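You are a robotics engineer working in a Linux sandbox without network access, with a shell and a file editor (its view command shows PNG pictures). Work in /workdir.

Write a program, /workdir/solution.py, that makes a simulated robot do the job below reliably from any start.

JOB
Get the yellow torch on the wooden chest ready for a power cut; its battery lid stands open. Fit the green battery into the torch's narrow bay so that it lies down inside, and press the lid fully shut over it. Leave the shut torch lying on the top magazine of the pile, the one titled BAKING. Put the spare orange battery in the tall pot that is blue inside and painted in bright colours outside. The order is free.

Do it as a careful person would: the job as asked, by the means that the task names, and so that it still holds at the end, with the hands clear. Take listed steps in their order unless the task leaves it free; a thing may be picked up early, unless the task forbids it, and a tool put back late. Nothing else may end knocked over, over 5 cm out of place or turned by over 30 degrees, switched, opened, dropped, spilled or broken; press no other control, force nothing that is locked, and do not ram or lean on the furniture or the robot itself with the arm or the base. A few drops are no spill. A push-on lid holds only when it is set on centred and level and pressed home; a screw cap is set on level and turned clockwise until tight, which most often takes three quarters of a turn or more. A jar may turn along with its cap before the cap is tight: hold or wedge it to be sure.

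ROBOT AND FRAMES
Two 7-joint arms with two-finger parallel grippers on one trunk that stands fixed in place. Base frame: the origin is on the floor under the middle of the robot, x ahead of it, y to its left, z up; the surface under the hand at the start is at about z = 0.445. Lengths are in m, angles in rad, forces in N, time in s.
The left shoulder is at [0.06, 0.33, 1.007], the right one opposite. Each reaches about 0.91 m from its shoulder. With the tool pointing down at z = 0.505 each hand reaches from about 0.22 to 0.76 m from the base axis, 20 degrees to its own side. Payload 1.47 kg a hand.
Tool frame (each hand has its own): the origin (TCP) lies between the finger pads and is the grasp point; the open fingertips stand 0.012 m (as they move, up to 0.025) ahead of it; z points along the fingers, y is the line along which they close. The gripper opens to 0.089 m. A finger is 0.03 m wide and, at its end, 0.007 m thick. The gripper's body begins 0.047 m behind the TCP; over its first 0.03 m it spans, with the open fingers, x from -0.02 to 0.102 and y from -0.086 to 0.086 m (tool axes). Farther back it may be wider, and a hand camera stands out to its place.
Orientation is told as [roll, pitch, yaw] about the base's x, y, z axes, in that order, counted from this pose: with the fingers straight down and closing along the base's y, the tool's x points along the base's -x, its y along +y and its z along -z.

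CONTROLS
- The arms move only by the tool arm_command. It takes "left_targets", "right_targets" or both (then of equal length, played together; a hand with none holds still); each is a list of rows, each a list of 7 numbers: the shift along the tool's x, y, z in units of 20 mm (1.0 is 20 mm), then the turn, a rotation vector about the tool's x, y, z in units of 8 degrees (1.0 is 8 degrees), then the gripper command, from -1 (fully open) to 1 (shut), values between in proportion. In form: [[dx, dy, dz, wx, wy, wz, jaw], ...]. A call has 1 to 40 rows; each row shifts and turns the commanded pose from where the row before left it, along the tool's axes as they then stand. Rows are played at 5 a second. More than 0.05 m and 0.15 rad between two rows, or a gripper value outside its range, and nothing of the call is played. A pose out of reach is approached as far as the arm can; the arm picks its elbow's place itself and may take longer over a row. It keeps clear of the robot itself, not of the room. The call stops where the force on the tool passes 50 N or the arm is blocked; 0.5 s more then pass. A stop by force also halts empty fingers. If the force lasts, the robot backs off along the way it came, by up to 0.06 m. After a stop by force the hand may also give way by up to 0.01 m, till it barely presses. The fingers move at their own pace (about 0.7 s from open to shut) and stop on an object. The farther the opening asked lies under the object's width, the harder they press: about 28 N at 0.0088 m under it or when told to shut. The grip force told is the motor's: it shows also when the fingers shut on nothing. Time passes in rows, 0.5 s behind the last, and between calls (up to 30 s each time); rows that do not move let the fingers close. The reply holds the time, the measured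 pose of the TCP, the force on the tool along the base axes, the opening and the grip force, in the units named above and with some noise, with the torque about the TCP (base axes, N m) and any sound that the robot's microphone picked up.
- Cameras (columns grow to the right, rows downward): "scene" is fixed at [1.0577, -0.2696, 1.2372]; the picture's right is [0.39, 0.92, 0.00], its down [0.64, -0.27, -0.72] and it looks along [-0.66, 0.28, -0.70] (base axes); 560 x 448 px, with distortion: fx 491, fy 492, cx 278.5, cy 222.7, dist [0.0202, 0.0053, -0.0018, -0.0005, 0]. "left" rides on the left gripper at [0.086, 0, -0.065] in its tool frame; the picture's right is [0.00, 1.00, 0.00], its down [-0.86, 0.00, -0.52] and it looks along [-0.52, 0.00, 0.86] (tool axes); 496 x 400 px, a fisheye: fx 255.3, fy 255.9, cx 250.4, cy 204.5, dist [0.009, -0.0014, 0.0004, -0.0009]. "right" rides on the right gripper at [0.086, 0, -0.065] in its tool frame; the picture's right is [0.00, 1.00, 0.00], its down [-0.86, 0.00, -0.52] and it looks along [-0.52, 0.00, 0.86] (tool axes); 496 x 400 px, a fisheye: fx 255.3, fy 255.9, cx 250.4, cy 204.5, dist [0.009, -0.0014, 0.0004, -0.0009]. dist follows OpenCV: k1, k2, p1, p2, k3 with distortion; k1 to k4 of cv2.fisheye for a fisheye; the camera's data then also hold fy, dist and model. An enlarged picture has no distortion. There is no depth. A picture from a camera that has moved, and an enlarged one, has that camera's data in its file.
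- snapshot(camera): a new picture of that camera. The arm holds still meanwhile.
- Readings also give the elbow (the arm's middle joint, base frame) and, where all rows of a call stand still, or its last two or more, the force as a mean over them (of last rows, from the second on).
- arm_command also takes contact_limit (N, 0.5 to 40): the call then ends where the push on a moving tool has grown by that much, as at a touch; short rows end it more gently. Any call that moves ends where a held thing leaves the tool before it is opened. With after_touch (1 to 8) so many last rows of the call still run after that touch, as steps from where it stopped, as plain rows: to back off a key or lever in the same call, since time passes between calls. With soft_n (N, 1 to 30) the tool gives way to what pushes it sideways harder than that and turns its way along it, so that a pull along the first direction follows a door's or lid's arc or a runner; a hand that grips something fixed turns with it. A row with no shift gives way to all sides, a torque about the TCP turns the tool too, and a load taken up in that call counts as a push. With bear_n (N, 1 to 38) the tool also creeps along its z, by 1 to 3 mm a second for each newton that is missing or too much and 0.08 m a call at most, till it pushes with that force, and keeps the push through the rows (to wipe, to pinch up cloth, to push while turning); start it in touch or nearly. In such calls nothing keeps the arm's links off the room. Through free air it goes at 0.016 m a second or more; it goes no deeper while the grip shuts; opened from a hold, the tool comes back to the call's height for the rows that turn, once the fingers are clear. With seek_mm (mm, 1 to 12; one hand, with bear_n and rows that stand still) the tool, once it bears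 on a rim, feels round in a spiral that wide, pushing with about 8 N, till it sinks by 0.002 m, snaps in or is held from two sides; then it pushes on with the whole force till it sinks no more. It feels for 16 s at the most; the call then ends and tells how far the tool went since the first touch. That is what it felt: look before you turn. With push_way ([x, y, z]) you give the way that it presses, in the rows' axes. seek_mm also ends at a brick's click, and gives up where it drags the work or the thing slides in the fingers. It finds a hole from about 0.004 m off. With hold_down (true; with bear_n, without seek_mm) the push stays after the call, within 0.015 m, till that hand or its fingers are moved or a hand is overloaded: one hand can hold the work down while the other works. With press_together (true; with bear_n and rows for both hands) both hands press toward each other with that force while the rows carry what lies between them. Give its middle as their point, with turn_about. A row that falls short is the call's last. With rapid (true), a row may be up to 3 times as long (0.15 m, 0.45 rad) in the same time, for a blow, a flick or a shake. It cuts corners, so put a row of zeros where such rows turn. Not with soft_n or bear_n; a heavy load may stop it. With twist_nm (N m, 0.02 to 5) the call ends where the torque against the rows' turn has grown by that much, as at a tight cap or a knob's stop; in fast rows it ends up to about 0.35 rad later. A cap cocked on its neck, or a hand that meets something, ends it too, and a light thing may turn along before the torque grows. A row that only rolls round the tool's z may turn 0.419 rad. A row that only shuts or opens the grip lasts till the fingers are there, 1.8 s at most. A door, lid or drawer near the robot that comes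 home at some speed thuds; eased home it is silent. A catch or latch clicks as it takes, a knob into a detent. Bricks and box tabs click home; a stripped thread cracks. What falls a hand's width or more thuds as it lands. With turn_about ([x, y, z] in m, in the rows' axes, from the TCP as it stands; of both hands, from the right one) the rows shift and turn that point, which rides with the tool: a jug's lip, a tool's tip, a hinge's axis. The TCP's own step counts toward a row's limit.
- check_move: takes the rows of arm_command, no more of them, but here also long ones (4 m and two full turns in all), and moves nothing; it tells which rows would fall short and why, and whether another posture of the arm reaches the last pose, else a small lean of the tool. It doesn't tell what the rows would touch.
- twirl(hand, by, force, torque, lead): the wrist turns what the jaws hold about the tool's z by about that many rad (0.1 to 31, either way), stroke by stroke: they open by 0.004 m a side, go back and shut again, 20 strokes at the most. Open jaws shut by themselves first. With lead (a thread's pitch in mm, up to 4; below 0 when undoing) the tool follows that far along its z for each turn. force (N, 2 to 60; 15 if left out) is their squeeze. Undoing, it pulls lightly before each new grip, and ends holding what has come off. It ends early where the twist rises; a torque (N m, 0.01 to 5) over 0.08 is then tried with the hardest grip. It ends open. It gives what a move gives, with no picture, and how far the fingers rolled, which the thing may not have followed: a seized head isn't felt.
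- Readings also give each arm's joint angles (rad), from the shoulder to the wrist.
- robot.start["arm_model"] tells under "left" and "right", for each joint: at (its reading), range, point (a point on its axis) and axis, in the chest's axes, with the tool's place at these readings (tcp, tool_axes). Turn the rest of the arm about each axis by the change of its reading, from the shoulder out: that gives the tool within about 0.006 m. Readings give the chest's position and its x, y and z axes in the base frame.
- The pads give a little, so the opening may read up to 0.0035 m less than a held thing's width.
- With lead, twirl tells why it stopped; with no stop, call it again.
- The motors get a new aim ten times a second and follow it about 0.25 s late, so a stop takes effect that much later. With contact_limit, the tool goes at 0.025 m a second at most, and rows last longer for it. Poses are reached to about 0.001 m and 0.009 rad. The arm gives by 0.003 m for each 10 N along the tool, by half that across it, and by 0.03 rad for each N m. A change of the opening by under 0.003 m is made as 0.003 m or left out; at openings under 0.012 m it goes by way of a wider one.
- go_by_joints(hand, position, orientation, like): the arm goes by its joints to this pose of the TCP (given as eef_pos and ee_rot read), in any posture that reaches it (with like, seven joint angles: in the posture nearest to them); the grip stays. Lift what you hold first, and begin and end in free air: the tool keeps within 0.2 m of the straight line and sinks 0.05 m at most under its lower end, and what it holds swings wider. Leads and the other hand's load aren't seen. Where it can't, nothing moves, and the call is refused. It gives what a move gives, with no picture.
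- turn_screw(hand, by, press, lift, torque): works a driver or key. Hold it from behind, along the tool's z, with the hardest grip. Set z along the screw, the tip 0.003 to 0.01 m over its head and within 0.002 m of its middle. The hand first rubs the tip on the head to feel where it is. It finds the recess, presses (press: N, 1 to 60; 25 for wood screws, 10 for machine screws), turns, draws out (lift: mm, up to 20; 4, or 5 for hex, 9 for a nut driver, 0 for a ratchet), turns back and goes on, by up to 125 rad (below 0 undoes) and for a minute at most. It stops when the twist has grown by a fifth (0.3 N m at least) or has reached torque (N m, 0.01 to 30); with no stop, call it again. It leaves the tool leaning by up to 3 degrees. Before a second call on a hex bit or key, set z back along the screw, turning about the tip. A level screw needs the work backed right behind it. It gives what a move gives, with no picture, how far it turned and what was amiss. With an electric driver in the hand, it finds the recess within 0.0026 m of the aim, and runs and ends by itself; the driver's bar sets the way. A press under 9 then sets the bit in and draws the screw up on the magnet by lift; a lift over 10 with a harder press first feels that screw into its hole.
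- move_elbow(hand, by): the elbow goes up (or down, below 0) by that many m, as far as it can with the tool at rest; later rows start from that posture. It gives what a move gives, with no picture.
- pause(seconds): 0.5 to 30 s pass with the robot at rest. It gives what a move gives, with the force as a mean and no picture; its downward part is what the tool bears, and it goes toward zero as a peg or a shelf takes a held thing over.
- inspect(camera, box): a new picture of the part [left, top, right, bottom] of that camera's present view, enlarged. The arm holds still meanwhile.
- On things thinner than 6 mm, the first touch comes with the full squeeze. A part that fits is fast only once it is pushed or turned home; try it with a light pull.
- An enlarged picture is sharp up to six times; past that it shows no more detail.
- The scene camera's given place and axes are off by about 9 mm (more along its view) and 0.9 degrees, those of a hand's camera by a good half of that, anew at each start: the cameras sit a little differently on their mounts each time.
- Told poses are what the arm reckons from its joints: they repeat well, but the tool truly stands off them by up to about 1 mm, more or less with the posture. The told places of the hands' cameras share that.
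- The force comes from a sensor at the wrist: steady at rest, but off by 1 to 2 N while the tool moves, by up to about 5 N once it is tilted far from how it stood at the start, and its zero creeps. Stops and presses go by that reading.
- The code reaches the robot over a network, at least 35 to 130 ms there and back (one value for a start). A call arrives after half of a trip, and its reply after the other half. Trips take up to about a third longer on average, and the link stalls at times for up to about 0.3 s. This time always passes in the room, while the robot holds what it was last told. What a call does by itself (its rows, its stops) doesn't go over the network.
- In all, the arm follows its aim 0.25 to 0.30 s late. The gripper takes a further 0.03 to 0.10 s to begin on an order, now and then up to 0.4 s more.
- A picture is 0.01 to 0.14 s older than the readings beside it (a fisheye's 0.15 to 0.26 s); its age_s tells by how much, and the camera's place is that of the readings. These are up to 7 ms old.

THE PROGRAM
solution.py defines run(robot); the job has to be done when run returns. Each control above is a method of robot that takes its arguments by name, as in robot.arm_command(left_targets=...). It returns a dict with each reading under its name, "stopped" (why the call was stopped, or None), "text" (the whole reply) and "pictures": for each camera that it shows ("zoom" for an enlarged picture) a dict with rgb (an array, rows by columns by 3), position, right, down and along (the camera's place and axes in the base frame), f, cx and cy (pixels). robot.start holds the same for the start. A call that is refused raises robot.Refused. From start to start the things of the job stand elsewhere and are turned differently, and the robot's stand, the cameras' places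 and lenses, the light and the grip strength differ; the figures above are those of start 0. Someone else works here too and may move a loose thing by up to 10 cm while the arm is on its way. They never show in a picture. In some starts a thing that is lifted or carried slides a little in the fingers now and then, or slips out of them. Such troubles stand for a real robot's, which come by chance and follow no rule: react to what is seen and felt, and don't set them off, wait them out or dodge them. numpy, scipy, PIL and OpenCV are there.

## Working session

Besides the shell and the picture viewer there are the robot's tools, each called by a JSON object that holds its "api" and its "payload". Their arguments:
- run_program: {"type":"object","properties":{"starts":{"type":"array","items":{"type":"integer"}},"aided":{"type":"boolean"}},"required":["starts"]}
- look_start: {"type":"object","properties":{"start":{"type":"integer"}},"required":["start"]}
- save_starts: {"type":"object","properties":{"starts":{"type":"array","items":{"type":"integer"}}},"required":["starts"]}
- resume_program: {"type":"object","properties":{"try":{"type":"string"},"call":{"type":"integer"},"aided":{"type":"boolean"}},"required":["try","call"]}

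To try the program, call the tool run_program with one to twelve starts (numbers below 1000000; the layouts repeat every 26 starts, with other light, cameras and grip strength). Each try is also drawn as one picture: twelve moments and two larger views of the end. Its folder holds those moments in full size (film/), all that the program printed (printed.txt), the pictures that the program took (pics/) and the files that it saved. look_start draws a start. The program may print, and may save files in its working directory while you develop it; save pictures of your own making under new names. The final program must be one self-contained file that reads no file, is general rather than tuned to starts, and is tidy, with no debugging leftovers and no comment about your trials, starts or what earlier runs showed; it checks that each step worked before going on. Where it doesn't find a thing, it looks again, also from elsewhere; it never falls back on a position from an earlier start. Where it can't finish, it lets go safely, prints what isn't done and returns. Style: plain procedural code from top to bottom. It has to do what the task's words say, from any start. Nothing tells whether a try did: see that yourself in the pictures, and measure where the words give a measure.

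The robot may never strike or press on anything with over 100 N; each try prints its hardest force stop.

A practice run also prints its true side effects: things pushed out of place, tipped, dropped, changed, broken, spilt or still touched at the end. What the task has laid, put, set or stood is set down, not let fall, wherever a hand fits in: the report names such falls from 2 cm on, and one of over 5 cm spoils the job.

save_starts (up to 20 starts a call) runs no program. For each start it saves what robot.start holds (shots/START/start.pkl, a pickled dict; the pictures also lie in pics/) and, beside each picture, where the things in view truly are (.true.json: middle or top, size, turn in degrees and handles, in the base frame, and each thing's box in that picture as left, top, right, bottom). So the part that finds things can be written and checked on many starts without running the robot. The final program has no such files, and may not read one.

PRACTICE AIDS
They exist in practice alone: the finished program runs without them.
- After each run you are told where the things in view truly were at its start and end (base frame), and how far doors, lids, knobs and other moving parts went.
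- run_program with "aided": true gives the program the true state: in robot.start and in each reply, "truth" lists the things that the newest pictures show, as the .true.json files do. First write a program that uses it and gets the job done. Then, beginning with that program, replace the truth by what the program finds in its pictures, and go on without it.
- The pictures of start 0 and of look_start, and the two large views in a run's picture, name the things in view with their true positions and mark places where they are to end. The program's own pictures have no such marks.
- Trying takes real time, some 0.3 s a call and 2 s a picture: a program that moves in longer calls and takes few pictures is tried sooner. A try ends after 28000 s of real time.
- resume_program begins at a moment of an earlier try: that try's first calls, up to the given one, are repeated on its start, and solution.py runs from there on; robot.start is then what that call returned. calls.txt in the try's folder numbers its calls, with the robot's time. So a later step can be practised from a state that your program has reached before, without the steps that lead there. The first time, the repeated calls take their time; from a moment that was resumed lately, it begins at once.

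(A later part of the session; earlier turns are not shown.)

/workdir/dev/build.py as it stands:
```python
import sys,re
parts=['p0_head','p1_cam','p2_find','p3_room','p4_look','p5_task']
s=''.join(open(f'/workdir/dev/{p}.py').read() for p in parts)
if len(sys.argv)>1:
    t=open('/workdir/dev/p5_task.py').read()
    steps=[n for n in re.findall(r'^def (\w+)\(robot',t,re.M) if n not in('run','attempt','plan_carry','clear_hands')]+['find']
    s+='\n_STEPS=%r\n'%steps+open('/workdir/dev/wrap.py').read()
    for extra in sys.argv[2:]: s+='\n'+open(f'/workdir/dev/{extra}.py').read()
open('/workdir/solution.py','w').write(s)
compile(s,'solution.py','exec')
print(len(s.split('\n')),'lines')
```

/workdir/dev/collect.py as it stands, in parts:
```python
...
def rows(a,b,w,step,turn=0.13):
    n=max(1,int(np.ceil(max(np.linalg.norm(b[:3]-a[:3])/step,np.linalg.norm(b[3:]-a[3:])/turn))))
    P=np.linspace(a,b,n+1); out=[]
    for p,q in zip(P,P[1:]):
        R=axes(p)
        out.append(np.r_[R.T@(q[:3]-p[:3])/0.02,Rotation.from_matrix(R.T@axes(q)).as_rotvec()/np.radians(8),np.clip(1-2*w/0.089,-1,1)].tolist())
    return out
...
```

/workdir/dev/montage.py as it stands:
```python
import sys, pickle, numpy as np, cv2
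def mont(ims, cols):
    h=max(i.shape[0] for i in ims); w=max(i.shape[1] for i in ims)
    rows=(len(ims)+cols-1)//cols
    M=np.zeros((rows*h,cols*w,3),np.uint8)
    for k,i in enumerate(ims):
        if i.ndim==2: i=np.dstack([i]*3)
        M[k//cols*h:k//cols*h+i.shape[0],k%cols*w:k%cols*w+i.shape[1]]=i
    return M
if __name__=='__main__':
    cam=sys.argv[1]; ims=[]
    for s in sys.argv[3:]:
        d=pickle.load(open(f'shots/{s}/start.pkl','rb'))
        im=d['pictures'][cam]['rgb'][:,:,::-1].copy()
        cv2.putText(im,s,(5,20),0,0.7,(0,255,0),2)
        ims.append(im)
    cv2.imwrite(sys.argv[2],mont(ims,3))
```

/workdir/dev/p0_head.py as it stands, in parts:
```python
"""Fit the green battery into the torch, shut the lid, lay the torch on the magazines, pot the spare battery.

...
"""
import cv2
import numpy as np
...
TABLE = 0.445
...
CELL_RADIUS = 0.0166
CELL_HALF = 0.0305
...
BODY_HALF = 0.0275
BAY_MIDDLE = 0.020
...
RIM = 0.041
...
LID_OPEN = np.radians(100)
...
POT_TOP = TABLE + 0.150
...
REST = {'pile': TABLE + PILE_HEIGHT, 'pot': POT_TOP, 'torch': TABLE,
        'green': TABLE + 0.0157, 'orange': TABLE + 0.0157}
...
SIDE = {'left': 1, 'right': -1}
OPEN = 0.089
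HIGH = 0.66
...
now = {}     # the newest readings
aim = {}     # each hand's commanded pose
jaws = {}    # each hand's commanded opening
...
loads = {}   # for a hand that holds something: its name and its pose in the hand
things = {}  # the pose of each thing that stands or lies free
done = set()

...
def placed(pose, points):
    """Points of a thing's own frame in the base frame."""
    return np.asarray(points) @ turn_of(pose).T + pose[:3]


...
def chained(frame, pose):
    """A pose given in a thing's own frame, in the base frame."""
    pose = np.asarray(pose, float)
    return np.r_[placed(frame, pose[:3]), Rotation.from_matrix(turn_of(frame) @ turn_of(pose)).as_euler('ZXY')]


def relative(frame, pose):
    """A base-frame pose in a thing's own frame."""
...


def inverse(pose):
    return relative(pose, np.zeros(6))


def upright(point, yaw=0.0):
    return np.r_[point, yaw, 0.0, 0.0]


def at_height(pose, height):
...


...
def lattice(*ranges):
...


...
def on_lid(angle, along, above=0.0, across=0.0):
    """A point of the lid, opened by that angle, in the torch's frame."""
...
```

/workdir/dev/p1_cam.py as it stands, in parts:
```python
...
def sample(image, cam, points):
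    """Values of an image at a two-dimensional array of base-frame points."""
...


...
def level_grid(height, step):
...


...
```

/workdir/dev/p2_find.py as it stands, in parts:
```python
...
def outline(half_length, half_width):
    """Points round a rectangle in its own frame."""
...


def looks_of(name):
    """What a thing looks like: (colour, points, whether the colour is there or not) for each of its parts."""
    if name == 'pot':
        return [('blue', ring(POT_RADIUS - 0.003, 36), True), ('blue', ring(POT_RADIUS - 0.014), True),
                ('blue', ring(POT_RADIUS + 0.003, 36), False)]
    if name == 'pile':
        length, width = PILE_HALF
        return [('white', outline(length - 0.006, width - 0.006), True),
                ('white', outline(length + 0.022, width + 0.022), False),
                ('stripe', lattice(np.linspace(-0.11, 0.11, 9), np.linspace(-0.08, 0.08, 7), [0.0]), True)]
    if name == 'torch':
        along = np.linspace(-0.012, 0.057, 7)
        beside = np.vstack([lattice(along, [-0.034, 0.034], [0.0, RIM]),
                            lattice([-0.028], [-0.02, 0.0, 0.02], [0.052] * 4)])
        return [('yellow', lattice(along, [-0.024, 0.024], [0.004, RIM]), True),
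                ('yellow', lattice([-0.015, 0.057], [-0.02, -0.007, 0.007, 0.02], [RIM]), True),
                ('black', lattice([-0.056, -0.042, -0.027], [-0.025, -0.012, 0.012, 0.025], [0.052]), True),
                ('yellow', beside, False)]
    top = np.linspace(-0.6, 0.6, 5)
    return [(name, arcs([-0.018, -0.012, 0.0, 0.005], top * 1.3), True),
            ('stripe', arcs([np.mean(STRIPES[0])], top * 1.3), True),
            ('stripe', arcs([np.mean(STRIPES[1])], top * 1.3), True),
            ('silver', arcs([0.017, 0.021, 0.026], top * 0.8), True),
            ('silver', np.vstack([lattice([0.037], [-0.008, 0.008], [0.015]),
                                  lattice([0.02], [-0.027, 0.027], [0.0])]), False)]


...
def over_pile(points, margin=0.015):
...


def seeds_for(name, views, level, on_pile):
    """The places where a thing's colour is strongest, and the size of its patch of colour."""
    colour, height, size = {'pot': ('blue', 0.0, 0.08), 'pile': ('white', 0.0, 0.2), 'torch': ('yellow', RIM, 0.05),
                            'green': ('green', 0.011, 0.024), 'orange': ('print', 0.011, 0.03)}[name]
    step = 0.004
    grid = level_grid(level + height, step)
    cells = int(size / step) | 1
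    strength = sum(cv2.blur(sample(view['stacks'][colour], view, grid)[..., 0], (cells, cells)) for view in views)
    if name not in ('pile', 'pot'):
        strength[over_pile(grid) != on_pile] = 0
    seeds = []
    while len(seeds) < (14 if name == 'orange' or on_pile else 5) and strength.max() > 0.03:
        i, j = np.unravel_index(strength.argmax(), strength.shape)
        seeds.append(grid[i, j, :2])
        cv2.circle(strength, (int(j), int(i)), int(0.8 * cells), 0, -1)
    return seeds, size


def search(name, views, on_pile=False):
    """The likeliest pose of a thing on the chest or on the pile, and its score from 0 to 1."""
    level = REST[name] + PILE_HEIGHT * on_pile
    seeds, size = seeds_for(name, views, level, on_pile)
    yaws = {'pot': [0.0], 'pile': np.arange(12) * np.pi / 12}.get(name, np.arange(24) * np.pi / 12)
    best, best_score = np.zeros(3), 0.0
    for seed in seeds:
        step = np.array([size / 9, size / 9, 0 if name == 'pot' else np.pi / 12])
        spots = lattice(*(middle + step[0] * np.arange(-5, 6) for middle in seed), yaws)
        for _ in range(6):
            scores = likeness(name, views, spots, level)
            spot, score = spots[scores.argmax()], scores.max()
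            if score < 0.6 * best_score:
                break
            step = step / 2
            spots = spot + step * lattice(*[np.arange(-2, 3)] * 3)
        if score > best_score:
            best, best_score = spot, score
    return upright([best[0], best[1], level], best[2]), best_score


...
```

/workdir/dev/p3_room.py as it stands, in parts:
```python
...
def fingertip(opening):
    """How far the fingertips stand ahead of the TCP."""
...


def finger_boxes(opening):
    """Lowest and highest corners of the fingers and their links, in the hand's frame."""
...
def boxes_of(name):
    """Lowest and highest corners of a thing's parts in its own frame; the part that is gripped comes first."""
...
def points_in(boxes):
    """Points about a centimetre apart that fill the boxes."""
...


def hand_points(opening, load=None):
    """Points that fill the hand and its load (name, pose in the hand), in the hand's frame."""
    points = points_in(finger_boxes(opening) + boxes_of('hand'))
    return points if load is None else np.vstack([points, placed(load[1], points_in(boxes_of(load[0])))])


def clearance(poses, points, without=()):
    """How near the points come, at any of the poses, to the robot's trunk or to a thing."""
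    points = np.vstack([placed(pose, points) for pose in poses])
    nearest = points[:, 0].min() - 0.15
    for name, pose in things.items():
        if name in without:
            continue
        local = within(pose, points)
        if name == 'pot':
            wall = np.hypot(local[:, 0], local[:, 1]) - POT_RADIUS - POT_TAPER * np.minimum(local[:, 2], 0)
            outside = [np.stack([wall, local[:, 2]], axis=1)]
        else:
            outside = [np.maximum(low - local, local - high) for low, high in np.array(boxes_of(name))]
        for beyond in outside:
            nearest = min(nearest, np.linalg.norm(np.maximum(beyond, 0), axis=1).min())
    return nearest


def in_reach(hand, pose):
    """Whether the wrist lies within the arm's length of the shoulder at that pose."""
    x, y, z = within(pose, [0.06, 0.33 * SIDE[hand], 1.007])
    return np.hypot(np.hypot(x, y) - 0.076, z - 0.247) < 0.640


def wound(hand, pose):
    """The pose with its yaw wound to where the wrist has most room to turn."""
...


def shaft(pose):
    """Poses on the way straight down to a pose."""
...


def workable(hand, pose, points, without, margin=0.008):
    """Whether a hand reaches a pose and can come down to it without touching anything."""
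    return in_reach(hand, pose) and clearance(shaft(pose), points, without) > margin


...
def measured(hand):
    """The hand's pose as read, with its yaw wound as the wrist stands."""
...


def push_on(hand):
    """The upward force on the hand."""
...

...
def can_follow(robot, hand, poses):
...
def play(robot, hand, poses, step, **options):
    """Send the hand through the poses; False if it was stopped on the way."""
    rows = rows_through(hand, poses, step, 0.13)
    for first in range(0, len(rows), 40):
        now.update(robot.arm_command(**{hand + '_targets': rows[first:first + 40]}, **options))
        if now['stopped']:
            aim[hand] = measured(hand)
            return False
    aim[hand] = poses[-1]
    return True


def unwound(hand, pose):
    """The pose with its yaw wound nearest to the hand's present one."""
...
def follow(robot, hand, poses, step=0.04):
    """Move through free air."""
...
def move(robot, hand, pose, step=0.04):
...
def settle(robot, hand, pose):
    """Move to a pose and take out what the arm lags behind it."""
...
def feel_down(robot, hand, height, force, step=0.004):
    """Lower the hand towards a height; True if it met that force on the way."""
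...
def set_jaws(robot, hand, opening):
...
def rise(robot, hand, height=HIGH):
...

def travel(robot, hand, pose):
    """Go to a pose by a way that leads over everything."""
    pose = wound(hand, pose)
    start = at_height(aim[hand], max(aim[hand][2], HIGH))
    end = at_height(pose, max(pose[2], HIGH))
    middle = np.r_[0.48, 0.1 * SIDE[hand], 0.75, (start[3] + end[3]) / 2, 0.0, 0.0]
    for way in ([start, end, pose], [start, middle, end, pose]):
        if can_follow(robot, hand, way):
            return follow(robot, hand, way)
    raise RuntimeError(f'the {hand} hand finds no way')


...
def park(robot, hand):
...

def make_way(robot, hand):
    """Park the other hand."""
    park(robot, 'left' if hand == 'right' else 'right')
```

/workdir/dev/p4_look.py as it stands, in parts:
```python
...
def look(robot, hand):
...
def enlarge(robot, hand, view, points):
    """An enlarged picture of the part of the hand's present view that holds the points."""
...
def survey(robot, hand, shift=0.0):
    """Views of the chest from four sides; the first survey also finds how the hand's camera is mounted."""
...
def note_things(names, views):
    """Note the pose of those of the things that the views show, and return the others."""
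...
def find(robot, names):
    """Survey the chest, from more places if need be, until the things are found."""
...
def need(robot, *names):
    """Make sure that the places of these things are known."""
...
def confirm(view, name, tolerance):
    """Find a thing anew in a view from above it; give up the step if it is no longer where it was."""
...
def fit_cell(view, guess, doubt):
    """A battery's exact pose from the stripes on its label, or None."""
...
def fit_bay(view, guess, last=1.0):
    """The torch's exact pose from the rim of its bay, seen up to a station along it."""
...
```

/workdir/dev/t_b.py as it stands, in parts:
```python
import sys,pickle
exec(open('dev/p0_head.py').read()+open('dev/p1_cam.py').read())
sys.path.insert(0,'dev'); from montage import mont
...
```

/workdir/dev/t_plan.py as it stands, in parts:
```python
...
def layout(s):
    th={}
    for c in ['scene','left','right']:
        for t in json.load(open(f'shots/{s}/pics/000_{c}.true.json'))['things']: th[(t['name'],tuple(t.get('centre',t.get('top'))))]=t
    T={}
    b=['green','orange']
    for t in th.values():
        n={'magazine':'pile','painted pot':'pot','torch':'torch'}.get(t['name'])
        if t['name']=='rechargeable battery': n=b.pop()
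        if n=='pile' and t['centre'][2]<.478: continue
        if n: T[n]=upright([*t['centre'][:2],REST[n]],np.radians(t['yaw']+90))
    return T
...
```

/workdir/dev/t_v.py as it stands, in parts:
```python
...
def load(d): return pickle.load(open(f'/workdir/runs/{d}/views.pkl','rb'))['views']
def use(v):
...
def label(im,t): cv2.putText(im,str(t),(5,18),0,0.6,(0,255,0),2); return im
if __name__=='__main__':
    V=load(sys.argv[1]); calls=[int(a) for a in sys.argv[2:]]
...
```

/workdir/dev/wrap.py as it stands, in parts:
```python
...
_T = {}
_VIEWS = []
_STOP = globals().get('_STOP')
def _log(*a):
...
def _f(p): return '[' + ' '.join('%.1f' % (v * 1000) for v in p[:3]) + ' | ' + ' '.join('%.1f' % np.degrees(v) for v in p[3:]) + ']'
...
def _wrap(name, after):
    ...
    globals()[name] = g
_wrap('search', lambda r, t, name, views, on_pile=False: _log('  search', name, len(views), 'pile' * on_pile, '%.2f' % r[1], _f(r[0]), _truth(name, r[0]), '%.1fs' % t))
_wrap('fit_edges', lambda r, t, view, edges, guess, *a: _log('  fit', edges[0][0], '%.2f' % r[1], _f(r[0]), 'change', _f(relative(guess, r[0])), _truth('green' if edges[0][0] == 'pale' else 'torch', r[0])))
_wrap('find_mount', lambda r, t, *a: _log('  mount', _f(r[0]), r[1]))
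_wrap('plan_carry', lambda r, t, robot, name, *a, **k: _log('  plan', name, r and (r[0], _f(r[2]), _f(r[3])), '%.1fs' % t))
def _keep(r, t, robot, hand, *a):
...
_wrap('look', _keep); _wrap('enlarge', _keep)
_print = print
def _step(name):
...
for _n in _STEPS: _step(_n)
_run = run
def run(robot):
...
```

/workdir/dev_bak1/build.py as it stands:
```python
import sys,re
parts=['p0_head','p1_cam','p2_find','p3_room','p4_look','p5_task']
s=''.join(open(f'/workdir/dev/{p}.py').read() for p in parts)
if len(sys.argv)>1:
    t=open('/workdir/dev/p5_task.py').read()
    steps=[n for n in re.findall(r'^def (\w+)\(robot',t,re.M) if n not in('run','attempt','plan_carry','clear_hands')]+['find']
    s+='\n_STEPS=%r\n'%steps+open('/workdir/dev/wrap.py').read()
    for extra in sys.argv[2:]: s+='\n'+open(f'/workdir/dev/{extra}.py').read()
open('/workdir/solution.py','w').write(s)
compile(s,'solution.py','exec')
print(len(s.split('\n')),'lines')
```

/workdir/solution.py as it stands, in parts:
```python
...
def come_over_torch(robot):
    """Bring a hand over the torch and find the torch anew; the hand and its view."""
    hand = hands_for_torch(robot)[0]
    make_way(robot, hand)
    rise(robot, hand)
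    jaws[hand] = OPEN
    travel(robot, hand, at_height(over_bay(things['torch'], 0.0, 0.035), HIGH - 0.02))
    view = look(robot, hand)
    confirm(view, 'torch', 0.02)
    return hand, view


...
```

View /workdir/dev/m2.png

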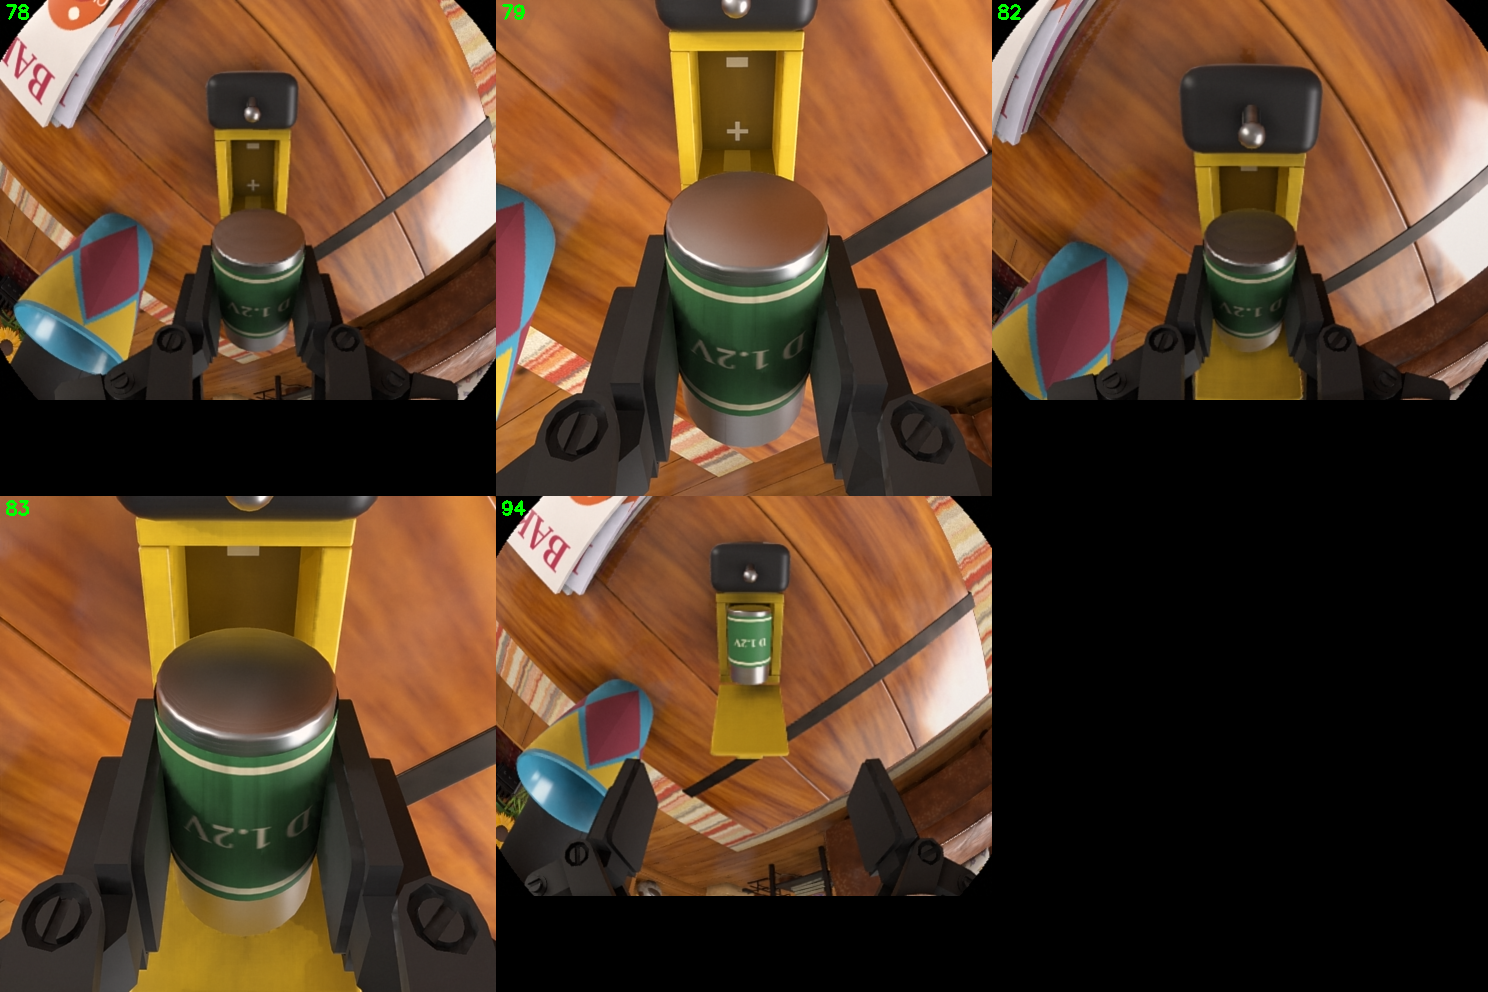

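View /workdir/dev/m1.png

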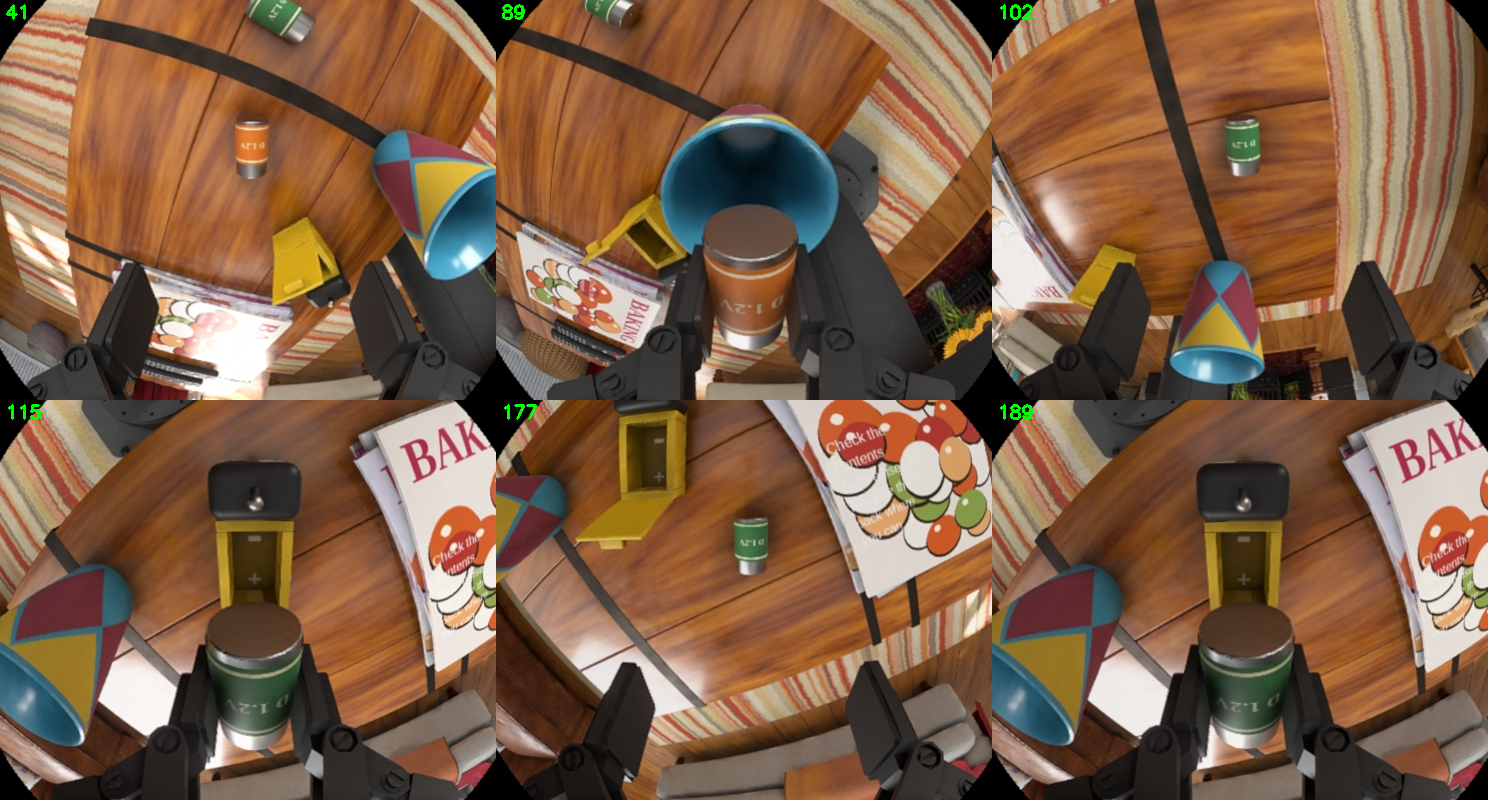

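```bash
cd /workdir && cat > dev/t_e.py <<'E'
"""true score vs best false score of a thing over all saved single views"""
import glob
exec(open('/workdir/dev/t_v.py').read().split("if __name__")[0])
def tpose(v,name):
    key={'pile':'magazine','pot':'painted pot','torch':'torch'}[name]
    c=[t for t in (v['truth'] or []) if t['name']==key]
    if not c: return None
    t=max(c,key=lambda t:t['centre'][2])
    return upright([*t['centre'][:2],REST[name] if name!='torch' else t['centre'][2]-.028],np.radians(t['yaw']+90))
if __name__=='__main__':
    name=sys.argv[1]; rows=[]
    for d in sys.argv[2:]:
      for d in sorted(glob.glob(f'/workdir/runs/{d}*/views.pkl')):
        d=d.split('/')[-2]
        for v in load(d):
            if v['cam'].get('model')!='fisheye': continue
            T=tpose(v,name)
            if T is None: continue
            view=use(v); p,s=search(name,[view],T[2]>REST[name]+.02)
            e=relative(T,p); ok=np.linalg.norm(e[:2])<.02
            under=np.linalg.norm(v['pose'][:2]-T[:2])<.05
            rows.append((d,v['call'],ok,under,bool(v['loads']),s,e))
    for t,sel in (('under free',lambda r:r[3] and not r[4]),('under held',lambda r:r[3] and r[4])):
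        print(t,' '.join('%s:%d=%.2f%s(%.0f,%.0f,%.0f)'%(r[0][1:].replace('_start','/'),r[1],r[5],'' if r[2] else 'X',*(r[6][:2]*1e3),np.degrees(r[6][3])) for r in rows if sel(r)))
    print('false',[(r[0],r[1],round(r[5],2)) for r in sorted(rows,key=lambda r:-r[5]) if not r[2]][:6])
    print('true others',np.round(sorted(r[5] for r in rows if r[2] and not r[3]),2))
    print('yaw wrong',[(r[0],r[1],round(r[5],2),round(np.degrees(r[6][3]))) for r in rows if r[2] and abs(r[6][3])>.15])
E
python dev/t_e.py torch 010 013
python - <<'E'
s=open('dev/p2_find.py').read()
a=s.index("        along = np.linspace(-0.012, 0.057, 7)"); b=s.index("    top = np.linspace(-0.6")
s=s[:a]+'''        along = np.array([-0.018, -0.015, -0.005, 0.01, 0.025, 0.04, 0.054, 0.058])
        return [('yellow', lattice(along, [-0.024], [0.004, RIM, RIM]), True),
                ('yellow', lattice(along, [0.024], [0.004, RIM, RIM]), True),
                ('black', lattice([-0.056, -0.042], [-0.025, -0.012, 0.012, 0.025], [0.052]), True),
                ('black', lattice([-0.028, -0.024], [-0.025, -0.012, 0.012, 0.025], [0.052]), True),
                ('yellow', lattice(along[2:], [-0.033, 0.033], [0.0, RIM]), False)]
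'''+s[b:]
open('dev/p2_find.py','w').write(s)
E
python dev/t_e.py torch 010 013
```

```text
under free 13/4:94=0.65X(104,23,-49) 13/4:116=0.64X(103,23,-50) 13/4:138=0.67X(126,-7,172)
under held 10/6:78=1.00(0,-1,1) 10/6:81=0.64X(150,-217,-119) 10/6:108=1.00(0,-0,0) 10/6:111=0.63X(210,-263,-178) 13/4:78=0.73(1,-0,0) 13/4:82=0.52(-0,-5,-10) 13/6:115=0.65X(117,-262,9) 13/6:189=0.69X(149,-216,-121)
false [('010_start6', 66, np.float64(0.77)), ('013_start6', 102, np.float64(0.77)), ('010_start6', 96, np.float64(0.74)), ('010_start6', 126, np.float64(0.73)), ('013_start6', 177, np.float64(0.73)), ('013_start6', 189, np.float64(0.69))]
true others [0.64 0.7  0.8  0.82 0.84 0.87 0.89 0.9  0.9  0.91 0.91 0.92 0.92 0.92]
yaw wrong [('010_start6', 53, np.float64(0.7), -34), ('013_start4', 82, np.float64(0.52), -10), ('013_start6', 89, np.float64(0.64), -35)]
under free 13/4:94=0.55X(102,25,-49) 13/4:116=0.52X(70,-1,-10) 13/4:138=0.55X(102,25,-50)
under held 10/6:78=0.94(-1,-0,0) 10/6:81=0.50X(203,-256,170) 10/6:108=0.94(-2,-0,0) 10/6:111=0.51X(191,-248,170) 13/4:78=0.80(-1,-1,-2) 13/4:82=0.49(-13,-1,-2) 13/6:115=0.52X(112,-256,10) 13/6:189=0.54X(112,-258,9)
false [('013_start6', 102, np.float64(0.66)), ('010_start6', 66, np.float64(0.66)), ('013_start4', 94, np.float64(0.55)), ('010_start6', 96, np.float64(0.55)), ('013_start4', 138, np.float64(0.55)), ('013_start6', 189, np.float64(0.54))]
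true others [0.56 0.61 0.74 0.81 0.83 0.84 0.85 0.86 0.86 0.86 0.87 0.91 0.91 0.91]
yaw wrong [('010_start6', 53, np.float64(0.61), -34), ('013_start6', 89, np.float64(0.56), -35)]
```

```bash
cd /workdir && python - <<'E'
s=open('dev/p2_find.py').read()
a=s.index("def seeds_for"); b=s.index("def search")
s=s[:a]+'''def seeds_for(name, views, level, on_pile):
    """The places where a thing's colours are strongest, and the size of its patch of colour."""
    colours, height, size = {'pot': (['blue'], 0.0, 0.08), 'pile': (['white'], 0.0, 0.2),
                             'torch': (['yellow', 'black'], RIM, 0.055),
                             'green': (['green'], 0.011, 0.024), 'orange': (['print'], 0.011, 0.03)}[name]
    step = 0.004
    grid = level_grid(level + height, step)
    cells = int(size / step) | 1
    strength = sum(np.prod([cv2.blur(sample(view['stacks'][colour], view, grid)[..., 0], (cells, cells))
                            for colour in colours], axis=0) for view in views)
    if name not in ('pile', 'pot'):
        strength[over_pile(grid) != on_pile] = 0
    seeds = []
    while len(seeds) < (14 if name == 'orange' or on_pile else 6) and strength.max() > 0.03 ** len(colours):
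        i, j = np.unravel_index(strength.argmax(), strength.shape)
        seeds.append(grid[i, j, :2])
        cv2.circle(strength, (int(j), int(i)), int(0.7 * cells), 0, -1)
    return seeds, size


'''+s[b:]
open('dev/p2_find.py','w').write(s)
E
python dev/t_e.py torch 010 013
```

```text
under free 13/4:94=0.95(-1,0,0) 13/4:116=0.95(-1,1,0) 13/4:138=0.96(-1,0,1)
under held 10/6:78=0.94(-1,-0,0) 10/6:81=0.81(-3,1,1) 10/6:108=0.94(-2,0,0) 10/6:111=0.82(-5,-3,1) 13/4:78=0.80(-1,-1,-2) 13/4:82=0.49(-13,-2,-2) 13/6:115=0.89(-2,2,1) 13/6:189=0.89(-2,1,1)
false [('013_start6', 102, np.float64(0.66)), ('010_start6', 66, np.float64(0.66)), ('010_start6', 126, np.float64(0.55)), ('010_start6', 96, np.float64(0.55)), ('013_start6', 177, np.float64(0.54)), ('010_start6', 164, np.float64(0.44))]
true others [0.55 0.61 0.74 0.81 0.83 0.84 0.85 0.86 0.86 0.86 0.87 0.91 0.91 0.91]
yaw wrong [('010_start6', 53, np.float64(0.61), -34), ('013_start6', 89, np.float64(0.55), -35)]
```

```bash
cd /workdir && cat > dev/p5_task.py <<'E'


# ---------------------------------------------------------------- carrying

def grip_widths(name, in_hand):
    """A thing's width between the fingers, and the opening with which they come down round it."""
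    if name == 'torch':
        return 2 * BODY_HALF, 0.080
    by_the_ends = abs(np.sin(in_hand[3])) > 0.7
    return (2 * CELL_HALF, 0.080) if by_the_ends else (2 * CELL_RADIUS - 0.001, 0.050)


def grips_on(name, turns, lean=30):
    """Ways to take a thing, the most upright first: the thing's pose in the hand, and the hand's pose."""
    stations, pivot, room = ([0.008, 0.0], 0.025, 0.022) if name == 'torch' else ([0.0], 0.0, 0.0135)
    pitches = [pitch for pitch in (0, 6, -6, 12, -12, 21, -21, 30, -30) if abs(pitch) <= lean]
    ways = lattice(stations, turns, np.radians([0, 5, -5, 10, -10, 14, -14]), np.radians(pitches))
    effort = np.abs(ways[:, 2:]) @ [1.0, 1.1] + 0.3 * np.abs(np.sin(ways[:, 1]))
    for station, turn, roll, pitch in ways[np.argsort(effort, kind='stable')]:
        hand = np.array([station, 0, pivot, turn, 0, pitch])
        width = grip_widths(name, hand)[0]
        depth = min(0.011 + pivot / 6, room - (width / 2 + 0.009) * abs(np.sin(roll)) - 0.015 * abs(np.sin(pitch)))
        grip = chained(hand, [0, 0, fingertip(width) - depth, 0, 0, 0])
        if depth > 0.004:
            yield inverse(grip), chained(np.array([0, pivot * np.sin(roll), 0, 0, roll, 0]), grip)


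def plan_carry(robot, name, hands, grips, end_poses, into=None):
    """A hand and a grip that take a thing to one of the end poses for that grip: (hand, pose in the hand, grip, end)."""
    checks = 0
    for margin in (0.012, 0.005):
        for (in_hand, grip), hand in product(grips, hands):
            points = hand_points(grip_widths(name, in_hand)[1])
            start = wound(hand, chained(things[name], grip))
            if checks > 20 or not workable(hand, start, points, [name], margin):
                continue
            if name == 'torch' and clearance(shaft(start), points_in(boxes_of('hand'))) < 0.005:
                continue
            ends = sorted((wound(hand, end) for end in end_poses(in_hand)), key=lambda end: abs(end[3] - start[3]))
            end = next((end for end in ends if workable(hand, end, points, [name, into], margin)), None)
            if end is not None:
                checks += 1
                make_way(robot, hand)
                way = [at_height(aim[hand], max(aim[hand][2], HIGH)), at_height(start, HIGH), start,
                       at_height(start, HIGH), at_height(end, HIGH), end]
                if can_follow(robot, hand, way):
                    return hand, in_hand, grip, end
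    return None


def pick_up(robot, hand, name, in_hand, grip):
    """Look at a thing from high up and from close by, take it and lift it clear of its ground."""
    width, opening = grip_widths(name, in_hand)
    rise(robot, hand)
    jaws[hand] = OPEN
    travel(robot, hand, at_height(chained(things[name], grip), HIGH))
    confirm(look(robot, hand), name, 0.012)

    jaws[hand] = opening
    pose = chained(things[name], grip)
    move(robot, hand, at_height(pose, pose[2] + (0.085 if name == 'torch' else 0.06)))
    view = look(robot, hand)
    confirm(view, name, 0.008)
    if name != 'torch':
        close = enlarge(robot, hand, view, placed(things[name], outline(0.042, 0.03)))
        exact = fit_cell(close, things[name], [0.004, 0.004, 0.0005, 0.1, 0.0, 0.0])
        if exact is None:
            raise RuntimeError(f'cannot make out the label of the {name} battery')
        things[name] = at_height(exact, things[name][2])

    pose = chained(things[name], grip)
    move(robot, hand, at_height(pose, aim[hand][2] - 0.015))
    if feel_down(robot, hand, pose[2], 5.0):
        raise RuntimeError(f'the fingers met something beside the {name}')
    set_jaws(robot, hand, 0.0)
    if abs(now[hand + '_opening'] - width) > 0.004:
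        raise RuntimeError(f'the fingers did not close on the {name}')
    del things[name]
    loads[hand] = (name, in_hand)
    move(robot, hand, at_height(pose, pose[2] + 0.025), 0.008)


def raised(poses, points):
    """The poses, each lifted until the points clear everything there and at its neighbours."""
    heights = []
    for pose in poses:
        heights.append(pose[2])
        while heights[-1] < 0.75 and clearance([at_height(pose, heights[-1])], points) < 0.018:
            heights[-1] += 0.01
    return [at_height(pose, height) for pose, height in zip(poses, maximum_filter1d(heights, 3))]


def carry_low(robot, hand, end):
    """Carry the load to a pose by the way that keeps it lowest, so that it cannot fall far."""
    name, in_hand = loads[hand]
    start, end = aim[hand], wound(hand, end)
    sagging = placed(in_hand - [0, 0, 0.006, 0, 0, 0], points_in(boxes_of(name)))
    points = np.vstack([hand_points(grip_widths(name, in_hand)[0]), sagging])
    sideways = np.array([end[1] - start[1], start[0] - end[0], 0, 0, 0, 0])
    count = int(min(max(np.linalg.norm(sideways) / 0.016, abs(end[3] - start[3]) / 0.15), 32)) + 3
    ways = []
    for bend in (0.0, 0.25, -0.25, 0.5, -0.5):
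        line = np.linspace(start, end, count) + np.outer(np.sin(np.linspace(0, np.pi, count)), bend * sideways)
        way = raised([at_height(pose, REST[name] + 0.025 - in_hand[2]) for pose in line], points)
        ways.append((np.mean(way, axis=0)[2] + 0.03 * abs(bend), way))
    for _, way in sorted(ways, key=lambda option: option[0]):
        way = [at_height(start, max(start[2], way[0][2])), *way[1:], end]
        if can_follow(robot, hand, way):
            return follow(robot, hand, way, 0.025)
    raise RuntimeError(f'no free way to carry the {name}')


def let_go(robot, hand, opening):
    """Open the fingers and draw the hand straight up."""
    loads.pop(hand, None)
    set_jaws(robot, hand, opening)
    move(robot, hand, at_height(aim[hand], aim[hand][2] + 0.04), 0.01)
    rise(robot, hand)


def put_down(robot, hand, end):
    """Carry the load to where the hand's pose is end, lower it until it rests there and let go."""
    name, in_hand = loads[hand]
    carry_low(robot, hand, at_height(end, end[2] + 0.025))
    if not feel_down(robot, hand, end[2] - 0.012, 6.0, 0.002):
        raise RuntimeError(f'nothing to set the {name} on')
    let_go(robot, hand, grip_widths(name, in_hand)[1])
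    things[name] = chained(end, in_hand)


def turned(point):
    """Level poses at a point, turned every way."""
    return [upright(point, yaw) for yaw in np.arange(12) * np.pi / 6]


def holding(goals, in_hand):
    """The hand's poses that bring a thing, held so, to each of the goals."""
    return [chained(goal, inverse(in_hand)) for goal in goals]


def free_spots(name, near):
    """Points of the chest's middle, nearest first, where a thing can lie well apart from all others."""
    spots = lattice(np.arange(0.38, 0.67, 0.02), np.arange(-0.26, 0.17, 0.02), [REST[name]])
    room = 0.11 if name == 'torch' else 0.075
    for spot in spots[np.argsort(np.linalg.norm(spots[:, :2] - near, axis=1))]:
        if clearance([upright(spot)], np.array([[0, 0, 0.02], [0, 0, 0.12]]), [name]) > room:
            yield spot


def relay(robot, name, suits):
    """Move a thing to a free spot where it lies as suits the next step."""
    grips = list(grips_on(name, np.arange(0, 4, 2 if name == 'torch' else 1) * np.pi / 2))
    for spot in free_spots(name, [0.49, -0.06] if name == 'torch' else things[name][:2]):
        goals = [goal for goal in turned(spot) if suits(goal)]
        plan = goals and plan_carry(robot, name, ['right', 'left'], grips, partial(holding, goals))
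        if plan:
            hand, in_hand, grip, end = plan
            pick_up(robot, hand, name, in_hand, grip)
            return put_down(robot, hand, end)
    raise RuntimeError(f'no way to move the {name}')


def fetch(robot, name, hands, grips, end_poses, into):
    """Pick a thing up for one of the end poses, first moving it to a better place if need be; (hand, end)."""
    grips = list(grips)
    plan = plan_carry(robot, name, hands, grips, end_poses, into)
    if plan is None:
        in_hand, grip = grips[0]
        points = hand_points(grip_widths(name, in_hand)[1])
        takers = [hand for hand in hands if any(in_reach(hand, end, 0.005) for end in end_poses(in_hand))] or hands
        relay(robot, name, lambda goal: any(workable(hand, chained(goal, grip), points, [name], 0.02) for hand in takers))
        plan = plan_carry(robot, name, hands, grips, end_poses, into)
    if plan is None:
        raise RuntimeError(f'no way to take the {name}')
    hand, in_hand, grip, end = plan
    pick_up(robot, hand, name, in_hand, grip)
    return hand, end


# ---------------------------------------------------------------- the spare battery

def pot_holds_orange(robot, hand, yaw):
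    """Look straight down into the pot for the orange label."""
    make_way(robot, hand)
    jaws[hand] = OPEN
    travel(robot, hand, chained(upright([*things['pot'][:2], HIGH], yaw), [0.06, 0, 0, 0, 0, 0]))
    view = look(robot, hand)
    confirm(view, 'pot', 0.02)
    floor = placed(at_height(things['pot'], TABLE + 0.03), lattice(*[np.linspace(-0.02, 0.02, 21)] * 2, [0.0]))
    red, _, blue = np.float32(sample(view['rgb'], view, floor[None])[0]).T
    return np.mean(red > 1.5 * blue + 10) > 0.08


def pot_orange(robot):
    """Lower the orange battery into the pot as far as the hand goes, and let it go there."""
    need(robot, 'pot')
    if 'orange' not in things and pot_holds_orange(robot, 'right', np.pi):
        return
    need(robot, 'orange')
    hand, end = fetch(robot, 'orange', ['right', 'left'], grips_on('orange', [0.0, np.pi]),
                      lambda in_hand: turned([*things['pot'][:2], POT_TOP - 0.026]), 'pot')
    carry_low(robot, hand, at_height(end, HIGH + 0.01))
    confirm(look(robot, hand), 'pot', 0.02)
    move(robot, hand, upright([*things['pot'][:2], POT_TOP + 0.05], end[3]))
    if feel_down(robot, hand, end[2], 3.0) and aim[hand][2] > POT_TOP - 0.015:
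        raise RuntimeError('the hand met the rim of the pot')
    let_go(robot, hand, 0.038)
    if not pot_holds_orange(robot, hand, end[3]):
        raise RuntimeError('the orange battery is not in the pot')


# ---------------------------------------------------------------- the torch

def over_bay(torch, height, station=BAY_MIDDLE):
    """The level pose at a station along the torch and a height over its underside."""
    return chained(torch, [station, 0, height, 0, 0, 0])


def lid_sweep(torch):
    """Hand poses in which the shut fingers sweep the lid from behind its open place to nearly shut."""
    edges = [on_lid(LID_OPEN, 0.056, 0.025)] + [on_lid(angle, 0.056, 0.008) for angle in np.radians(range(100, 15, -12))]
    return [chained(torch, upright(edge + [0.015, 0, fingertip(0.0)])) for edge in edges]


def hands_at(torch, margin):
    """The hands that have reach and room to fit the battery and shut the lid with the torch lying so."""
    poses = [over_bay(torch, 0.055), lid_sweep(torch)[0], over_bay(torch, 0.07, 0.0)]
    points = hand_points(0.04)
    return [hand for hand in ('right', 'left') if all(workable(hand, pose, points, ['torch'], margin) for pose in poses)]


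def come_over_torch(robot, margin=0.004):
    """Bring a hand over the torch, which is first moved if none can work on it; the hand and its view."""
    need(robot, 'torch')
    if not hands_at(things['torch'], margin):
        relay(robot, 'torch', partial(hands_at, margin=0.02))
    hand = hands_at(things['torch'], margin)[0]
    make_way(robot, hand)
    rise(robot, hand)
    jaws[hand] = OPEN
    travel(robot, hand, at_height(over_bay(things['torch'], 0.0, 0.035), HIGH - 0.02), HIGH - 0.02)
    view = look(robot, hand)
    confirm(view, 'torch', 0.02)
    return hand, view


def shows_green(view):
    """Whether a view from above shows the green label on the torch."""
    top = placed(things['torch'], lattice(np.linspace(-0.06, 0.07, 40), np.linspace(-0.025, 0.025, 15), [RIM]))
    return sample(view['maps']['green'], view, top[None]).mean() > 0.03


def set_in_bay(robot):
    """Set the green battery, plus end to the hinge, into the mouth of the bay."""
    need(robot, 'green')
    mouth = RIM + CELL_RADIUS
    hand, end = fetch(robot, 'green', hands_at(things['torch'], 0.004), grips_on('green', [0.0], 12),
                      lambda in_hand: holding([over_bay(things['torch'], mouth - 0.005)], in_hand), 'torch')
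    torch = things['torch']
    for go, height, last in ((carry_low, mouth + 0.09, 0.03), (move, mouth + 0.025, 0.002)):
        go(robot, hand, *holding([over_bay(torch, height)], loads[hand][1]))
        view = look(robot, hand)
        cell = chained(measured(hand), loads[hand][1])
        both = [placed(cell, points_in(boxes_of('green'))), placed(over_bay(torch, RIM, 0.0), outline(0.02, 0.03))]
        close = enlarge(robot, hand, view, np.vstack(both))
        torch = fit_bay(close, torch, last)
        cell = fit_cell(close, cell, [0.004, 0.001, 0.003, 0.01, 0.0, 0.08])
        if cell is None:
            raise RuntimeError('the green battery has shifted in the fingers')
        loads[hand] = ('green', relative(measured(hand), cell))
    things['torch'] = at_height(torch, things['torch'][2])

    settle(robot, hand, *holding([over_bay(torch, mouth + 0.004)], loads[hand][1]))
    feel_down(robot, hand, things['torch'][2] + RIM + fingertip(2 * CELL_RADIUS), 12.0, 0.002)
    let_go(robot, hand, 0.042)


def press(robot, hand, station, height, is_home):
    """Press with the shut fingers on the torch, where they should sink to a height, harder until is_home()."""
    target = over_bay(things['torch'], height + fingertip(0.0), station)
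    set_jaws(robot, hand, 0.0)
    move(robot, hand, at_height(target, target[2] + 0.045))
    feel_down(robot, hand, target[2] - 0.004, 4.0, 0.003)
    for force in (20.0, 30.0, 40.0):
        feel_down(robot, hand, target[2] - 0.02, np.clip(force - push_on(hand), 2.0, 40.0), 0.0012)
        gap = measured(hand)[2] - target[2]
        if is_home(gap):
            break
    rise(robot, hand, HIGH - 0.02)
    return gap


def fit_green(robot):
    """Get the green battery into the bay and push it down until it lies on the bay's floor."""
    hand, view = come_over_torch(robot, 0.012)
    if not shows_green(view):
        set_in_bay(robot)
        hand, view = come_over_torch(robot)
        if not shows_green(view):
            raise RuntimeError('the green battery is not in the bay')
    things.pop('green', None)
    close = enlarge(robot, hand, view, placed(over_bay(things['torch'], RIM), outline(0.05, 0.04)))
    cell = fit_cell(close, over_bay(things['torch'], 0.05), [0.003, 0.002, 0.01, 0.05, 0.0, 0.1])
    if press(robot, hand, BAY_MIDDLE, 0.0376, lambda gap: gap < 0.001) > 0.003:
        raise RuntimeError('the green battery does not go down into the bay')


def shut_lid(robot):
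    """Sweep the lid down and press on its tab until it clicks."""
    hand, view = come_over_torch(robot)
    close = enlarge(robot, hand, view, placed(over_bay(things['torch'], RIM), outline(0.05, 0.04)))
    cell = fit_cell(close, over_bay(things['torch'], 0.021), [0.003, 0.002, 0.01, 0.05, 0.0, 0.1])
    sweep = [unwound(hand, pose) for pose in lid_sweep(things['torch'])]
    set_jaws(robot, hand, 0.0)
    follow(robot, hand, [at_height(sweep[0], aim[hand][2]), sweep[0]], 0.02)
    swept = play(robot, hand, sweep[1:], 0.005, contact_limit=12.0)
    rise(robot, hand, HIGH - 0.02)
    if not swept:
        raise RuntimeError('the lid does not come down')

    hand, view = come_over_torch(robot)
    press(robot, hand, 0.001, 0.055, lambda gap: 'click' in heard)
    if 'click' not in heard:
        raise RuntimeError('the lid does not click shut')


def lay_torch(robot):
    """Lay the shut torch on the middle of the top magazine."""
    need(robot, 'pile', 'torch')
    hand, end = fetch(robot, 'torch', ['left', 'right'], grips_on('torch', [0.0, np.pi], 21),
                      partial(holding, turned(things['pile'][:3])), 'pile')
    put_down(robot, hand, end)
    jaws[hand] = OPEN
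    move(robot, hand, at_height(aim[hand], HIGH + 0.04))
    view = look(robot, hand)
    note_things(['pile'], [view])
    confirm(view, 'torch', 0.04)
    if not over_pile(things['torch'][:3], -0.06):
        raise RuntimeError('the torch is not on the middle of the magazine')


# ---------------------------------------------------------------- the job

def survey_chest(robot):
    """Learn how both hand cameras sit and where everything is."""
    missing = note_things(list(REST), survey(robot, 'left') + survey(robot, 'right'))
    if missing:
        find(robot, missing)


def clear_hands(robot):
    """Set down what a hand still holds, open the fingers and raise the hands."""
    for hand in SIDE:
        if hand in loads:
            name, in_hand = loads[hand]
            ends = (wound(hand, end) for spot in free_spots(name, aim[hand][:2]) for end in holding(turned(spot), in_hand))
            ends = islice((end for end in ends if workable(hand, end, hand_points(OPEN), [], 0.012)), 12)
            put_down(robot, hand, min(ends, key=partial(apart, aim[hand]), default=aim[hand]))
        elif aim[hand][2] < HIGH - 0.03:
            let_go(robot, hand, jaws[hand] or max(0.05, min(now[hand + '_opening'] + 0.02, OPEN)))


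def take_stock(robot):
    """After a setback, free the hands and see anew where the loose things are."""
    clear_hands(robot)
    for name in note_things([name for name in ('pot', 'torch', 'green', 'orange') if name not in done], survey(robot, 'right')):
        if name in ('green', 'orange'):
            things.pop(name, None)


def park_hands(robot):
    clear_hands(robot)
    for hand in SIDE:
        park(robot, hand)


def attempt(robot, step, tries=3):
    """Try a step until it works, taking stock after each setback; False if it never does."""
    for trial in range(tries):
        try:
            if trial:
                take_stock(robot)
            step(robot)
            return True
        except (RuntimeError, robot.Refused) as setback:
            print(f'{step.__name__}: {setback}')
    return False


def run(robot):
    for state in (mounts, loads, things, done, heard):
        state.clear()
    now.update(robot.start)
    for hand in SIDE:
        aim[hand], jaws[hand] = measured(hand), OPEN

    attempt(robot, survey_chest)
    if attempt(robot, pot_orange):
        done.add('orange')
    if attempt(robot, fit_green):
        done.add('green')
    if 'green' in done and attempt(robot, shut_lid):
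        done.add('lid')
    if 'lid' in done and attempt(robot, lay_torch):
        done.add('torch')
    attempt(robot, park_hands)
    print('done:', sorted(done))
E
python - <<'E'
def sub(f,a,b,n=1):
    s=open(f).read(); assert a in s,(f,a); open(f,'w').write(s.replace(a,b,n))
sub('dev/p0_head.py',"import cv2","from functools import partial\nfrom itertools import islice, product\n\nimport cv2")
sub('dev/p0_head.py',"done = set()","heard = set()\ndone = set()")
s=open('dev/p3_room.py').read()
a=s.index('def hand_points'); b=s.index('def clearance')
s=s[:a]+'''def hand_points(opening):
    """Points that fill the hand, in its own frame."""
    return points_in(finger_boxes(opening) + boxes_of('hand'))


'''+s[b:]
open('dev/p3_room.py','w').write(s)
sub('dev/p3_room.py','''def in_reach(hand, pose):
    """Whether the wrist lies within the arm's length of the shoulder at that pose."""''','''def in_reach(hand, pose, margin):
    """Whether the wrist lies within the arm's length of the shoulder at that pose."""''')
sub('dev/p3_room.py',"< 0.640","< 0.646 - margin / 2")
sub('dev/p3_room.py',"without, margin=0.008)","without, margin)")
sub('dev/p3_room.py',"return in_reach(hand, pose) and","return in_reach(hand, pose, margin) and")
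sub('dev/p3_room.py',"""        if now['stopped']:
""","""        if 'click' in now['text']:
            heard.add('click')
        if now['stopped']:
""")
sub('dev/p3_room.py','''def travel(robot, hand, pose):''','''def travel(robot, hand, pose, height=HIGH):''')
sub('dev/p3_room.py','''    start = at_height(aim[hand], max(aim[hand][2], HIGH))
    end = at_height(pose, max(pose[2], HIGH))''','''    start = at_height(aim[hand], max(aim[hand][2], height))
    end = at_height(pose, max(pose[2], height))''')
sub('dev/p5_task.py','''    make_way(robot, hand)
    rise(robot, hand)
    jaws[hand] = OPEN
    travel(robot, hand, at_height(over_bay(things['torch'], 0.0, 0.035), HIGH - 0.02), HIGH - 0.02)''','''    make_way(robot, hand)
    jaws[hand] = OPEN
    travel(robot, hand, at_height(over_bay(things['torch'], 0.0, 0.035), HIGH))''')
s=open('dev/p5_task.py').read().replace(', HIGH - 0.02)',')'); open('dev/p5_task.py','w').write(s)
sub('dev/p3_room.py','''def travel(robot, hand, pose, height=HIGH):''','''def travel(robot, hand, pose):''')
s=open('dev/p3_room.py').read().replace('[2], height))','[2], HIGH))'); open('dev/p3_room.py','w').write(s)
sub('dev/wrap.py',"_print = print","""def _keep2(r, t, robot, hand, *a):
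    for i, v in enumerate(r): _VIEWS.append(dict(cam={k: x for k, x in v.items() if k not in ('maps', 'stacks')}, hand=hand, pose=upright(v['position'] + 9), truth=_T.get('all'), things=dict(things), loads={}, call=robot.n + i / 10, clock=now['clock'], done=set(done)))
_wrap('survey', _keep2)
_print = print""")
sub('dev/wrap.py',"_f(r[2]), _f(r[3]))","_f(r[2]), 'end', _f(r[3]))")
sub('dev/wrap.py',"_log('  search', name,","(r[1] > 0.45 or name in _CONF) and _log('  search', name,")
sub('dev/wrap.py',"_VIEWS = []","_VIEWS = []; _CONF = []")
sub('dev/wrap.py',"_run = run","""_seen_at = seen_at
def seen_at(name, views):
    _CONF.append(name)
    try: return _seen_at(name, views)
    finally: _CONF.clear()
_run = run""")
sub('dev/build.py',"'clear_hands')","'clear_hands','fetch')")
E
grep -n "HIGH" dev/p3_room.py | head; python dev/build.py dev
```

```text
188:def rise(robot, hand, height=HIGH):
196:    start = at_height(aim[hand], max(aim[hand][2], HIGH))
197:    end = at_height(pose, max(pose[2], HIGH))
1272 lines
```

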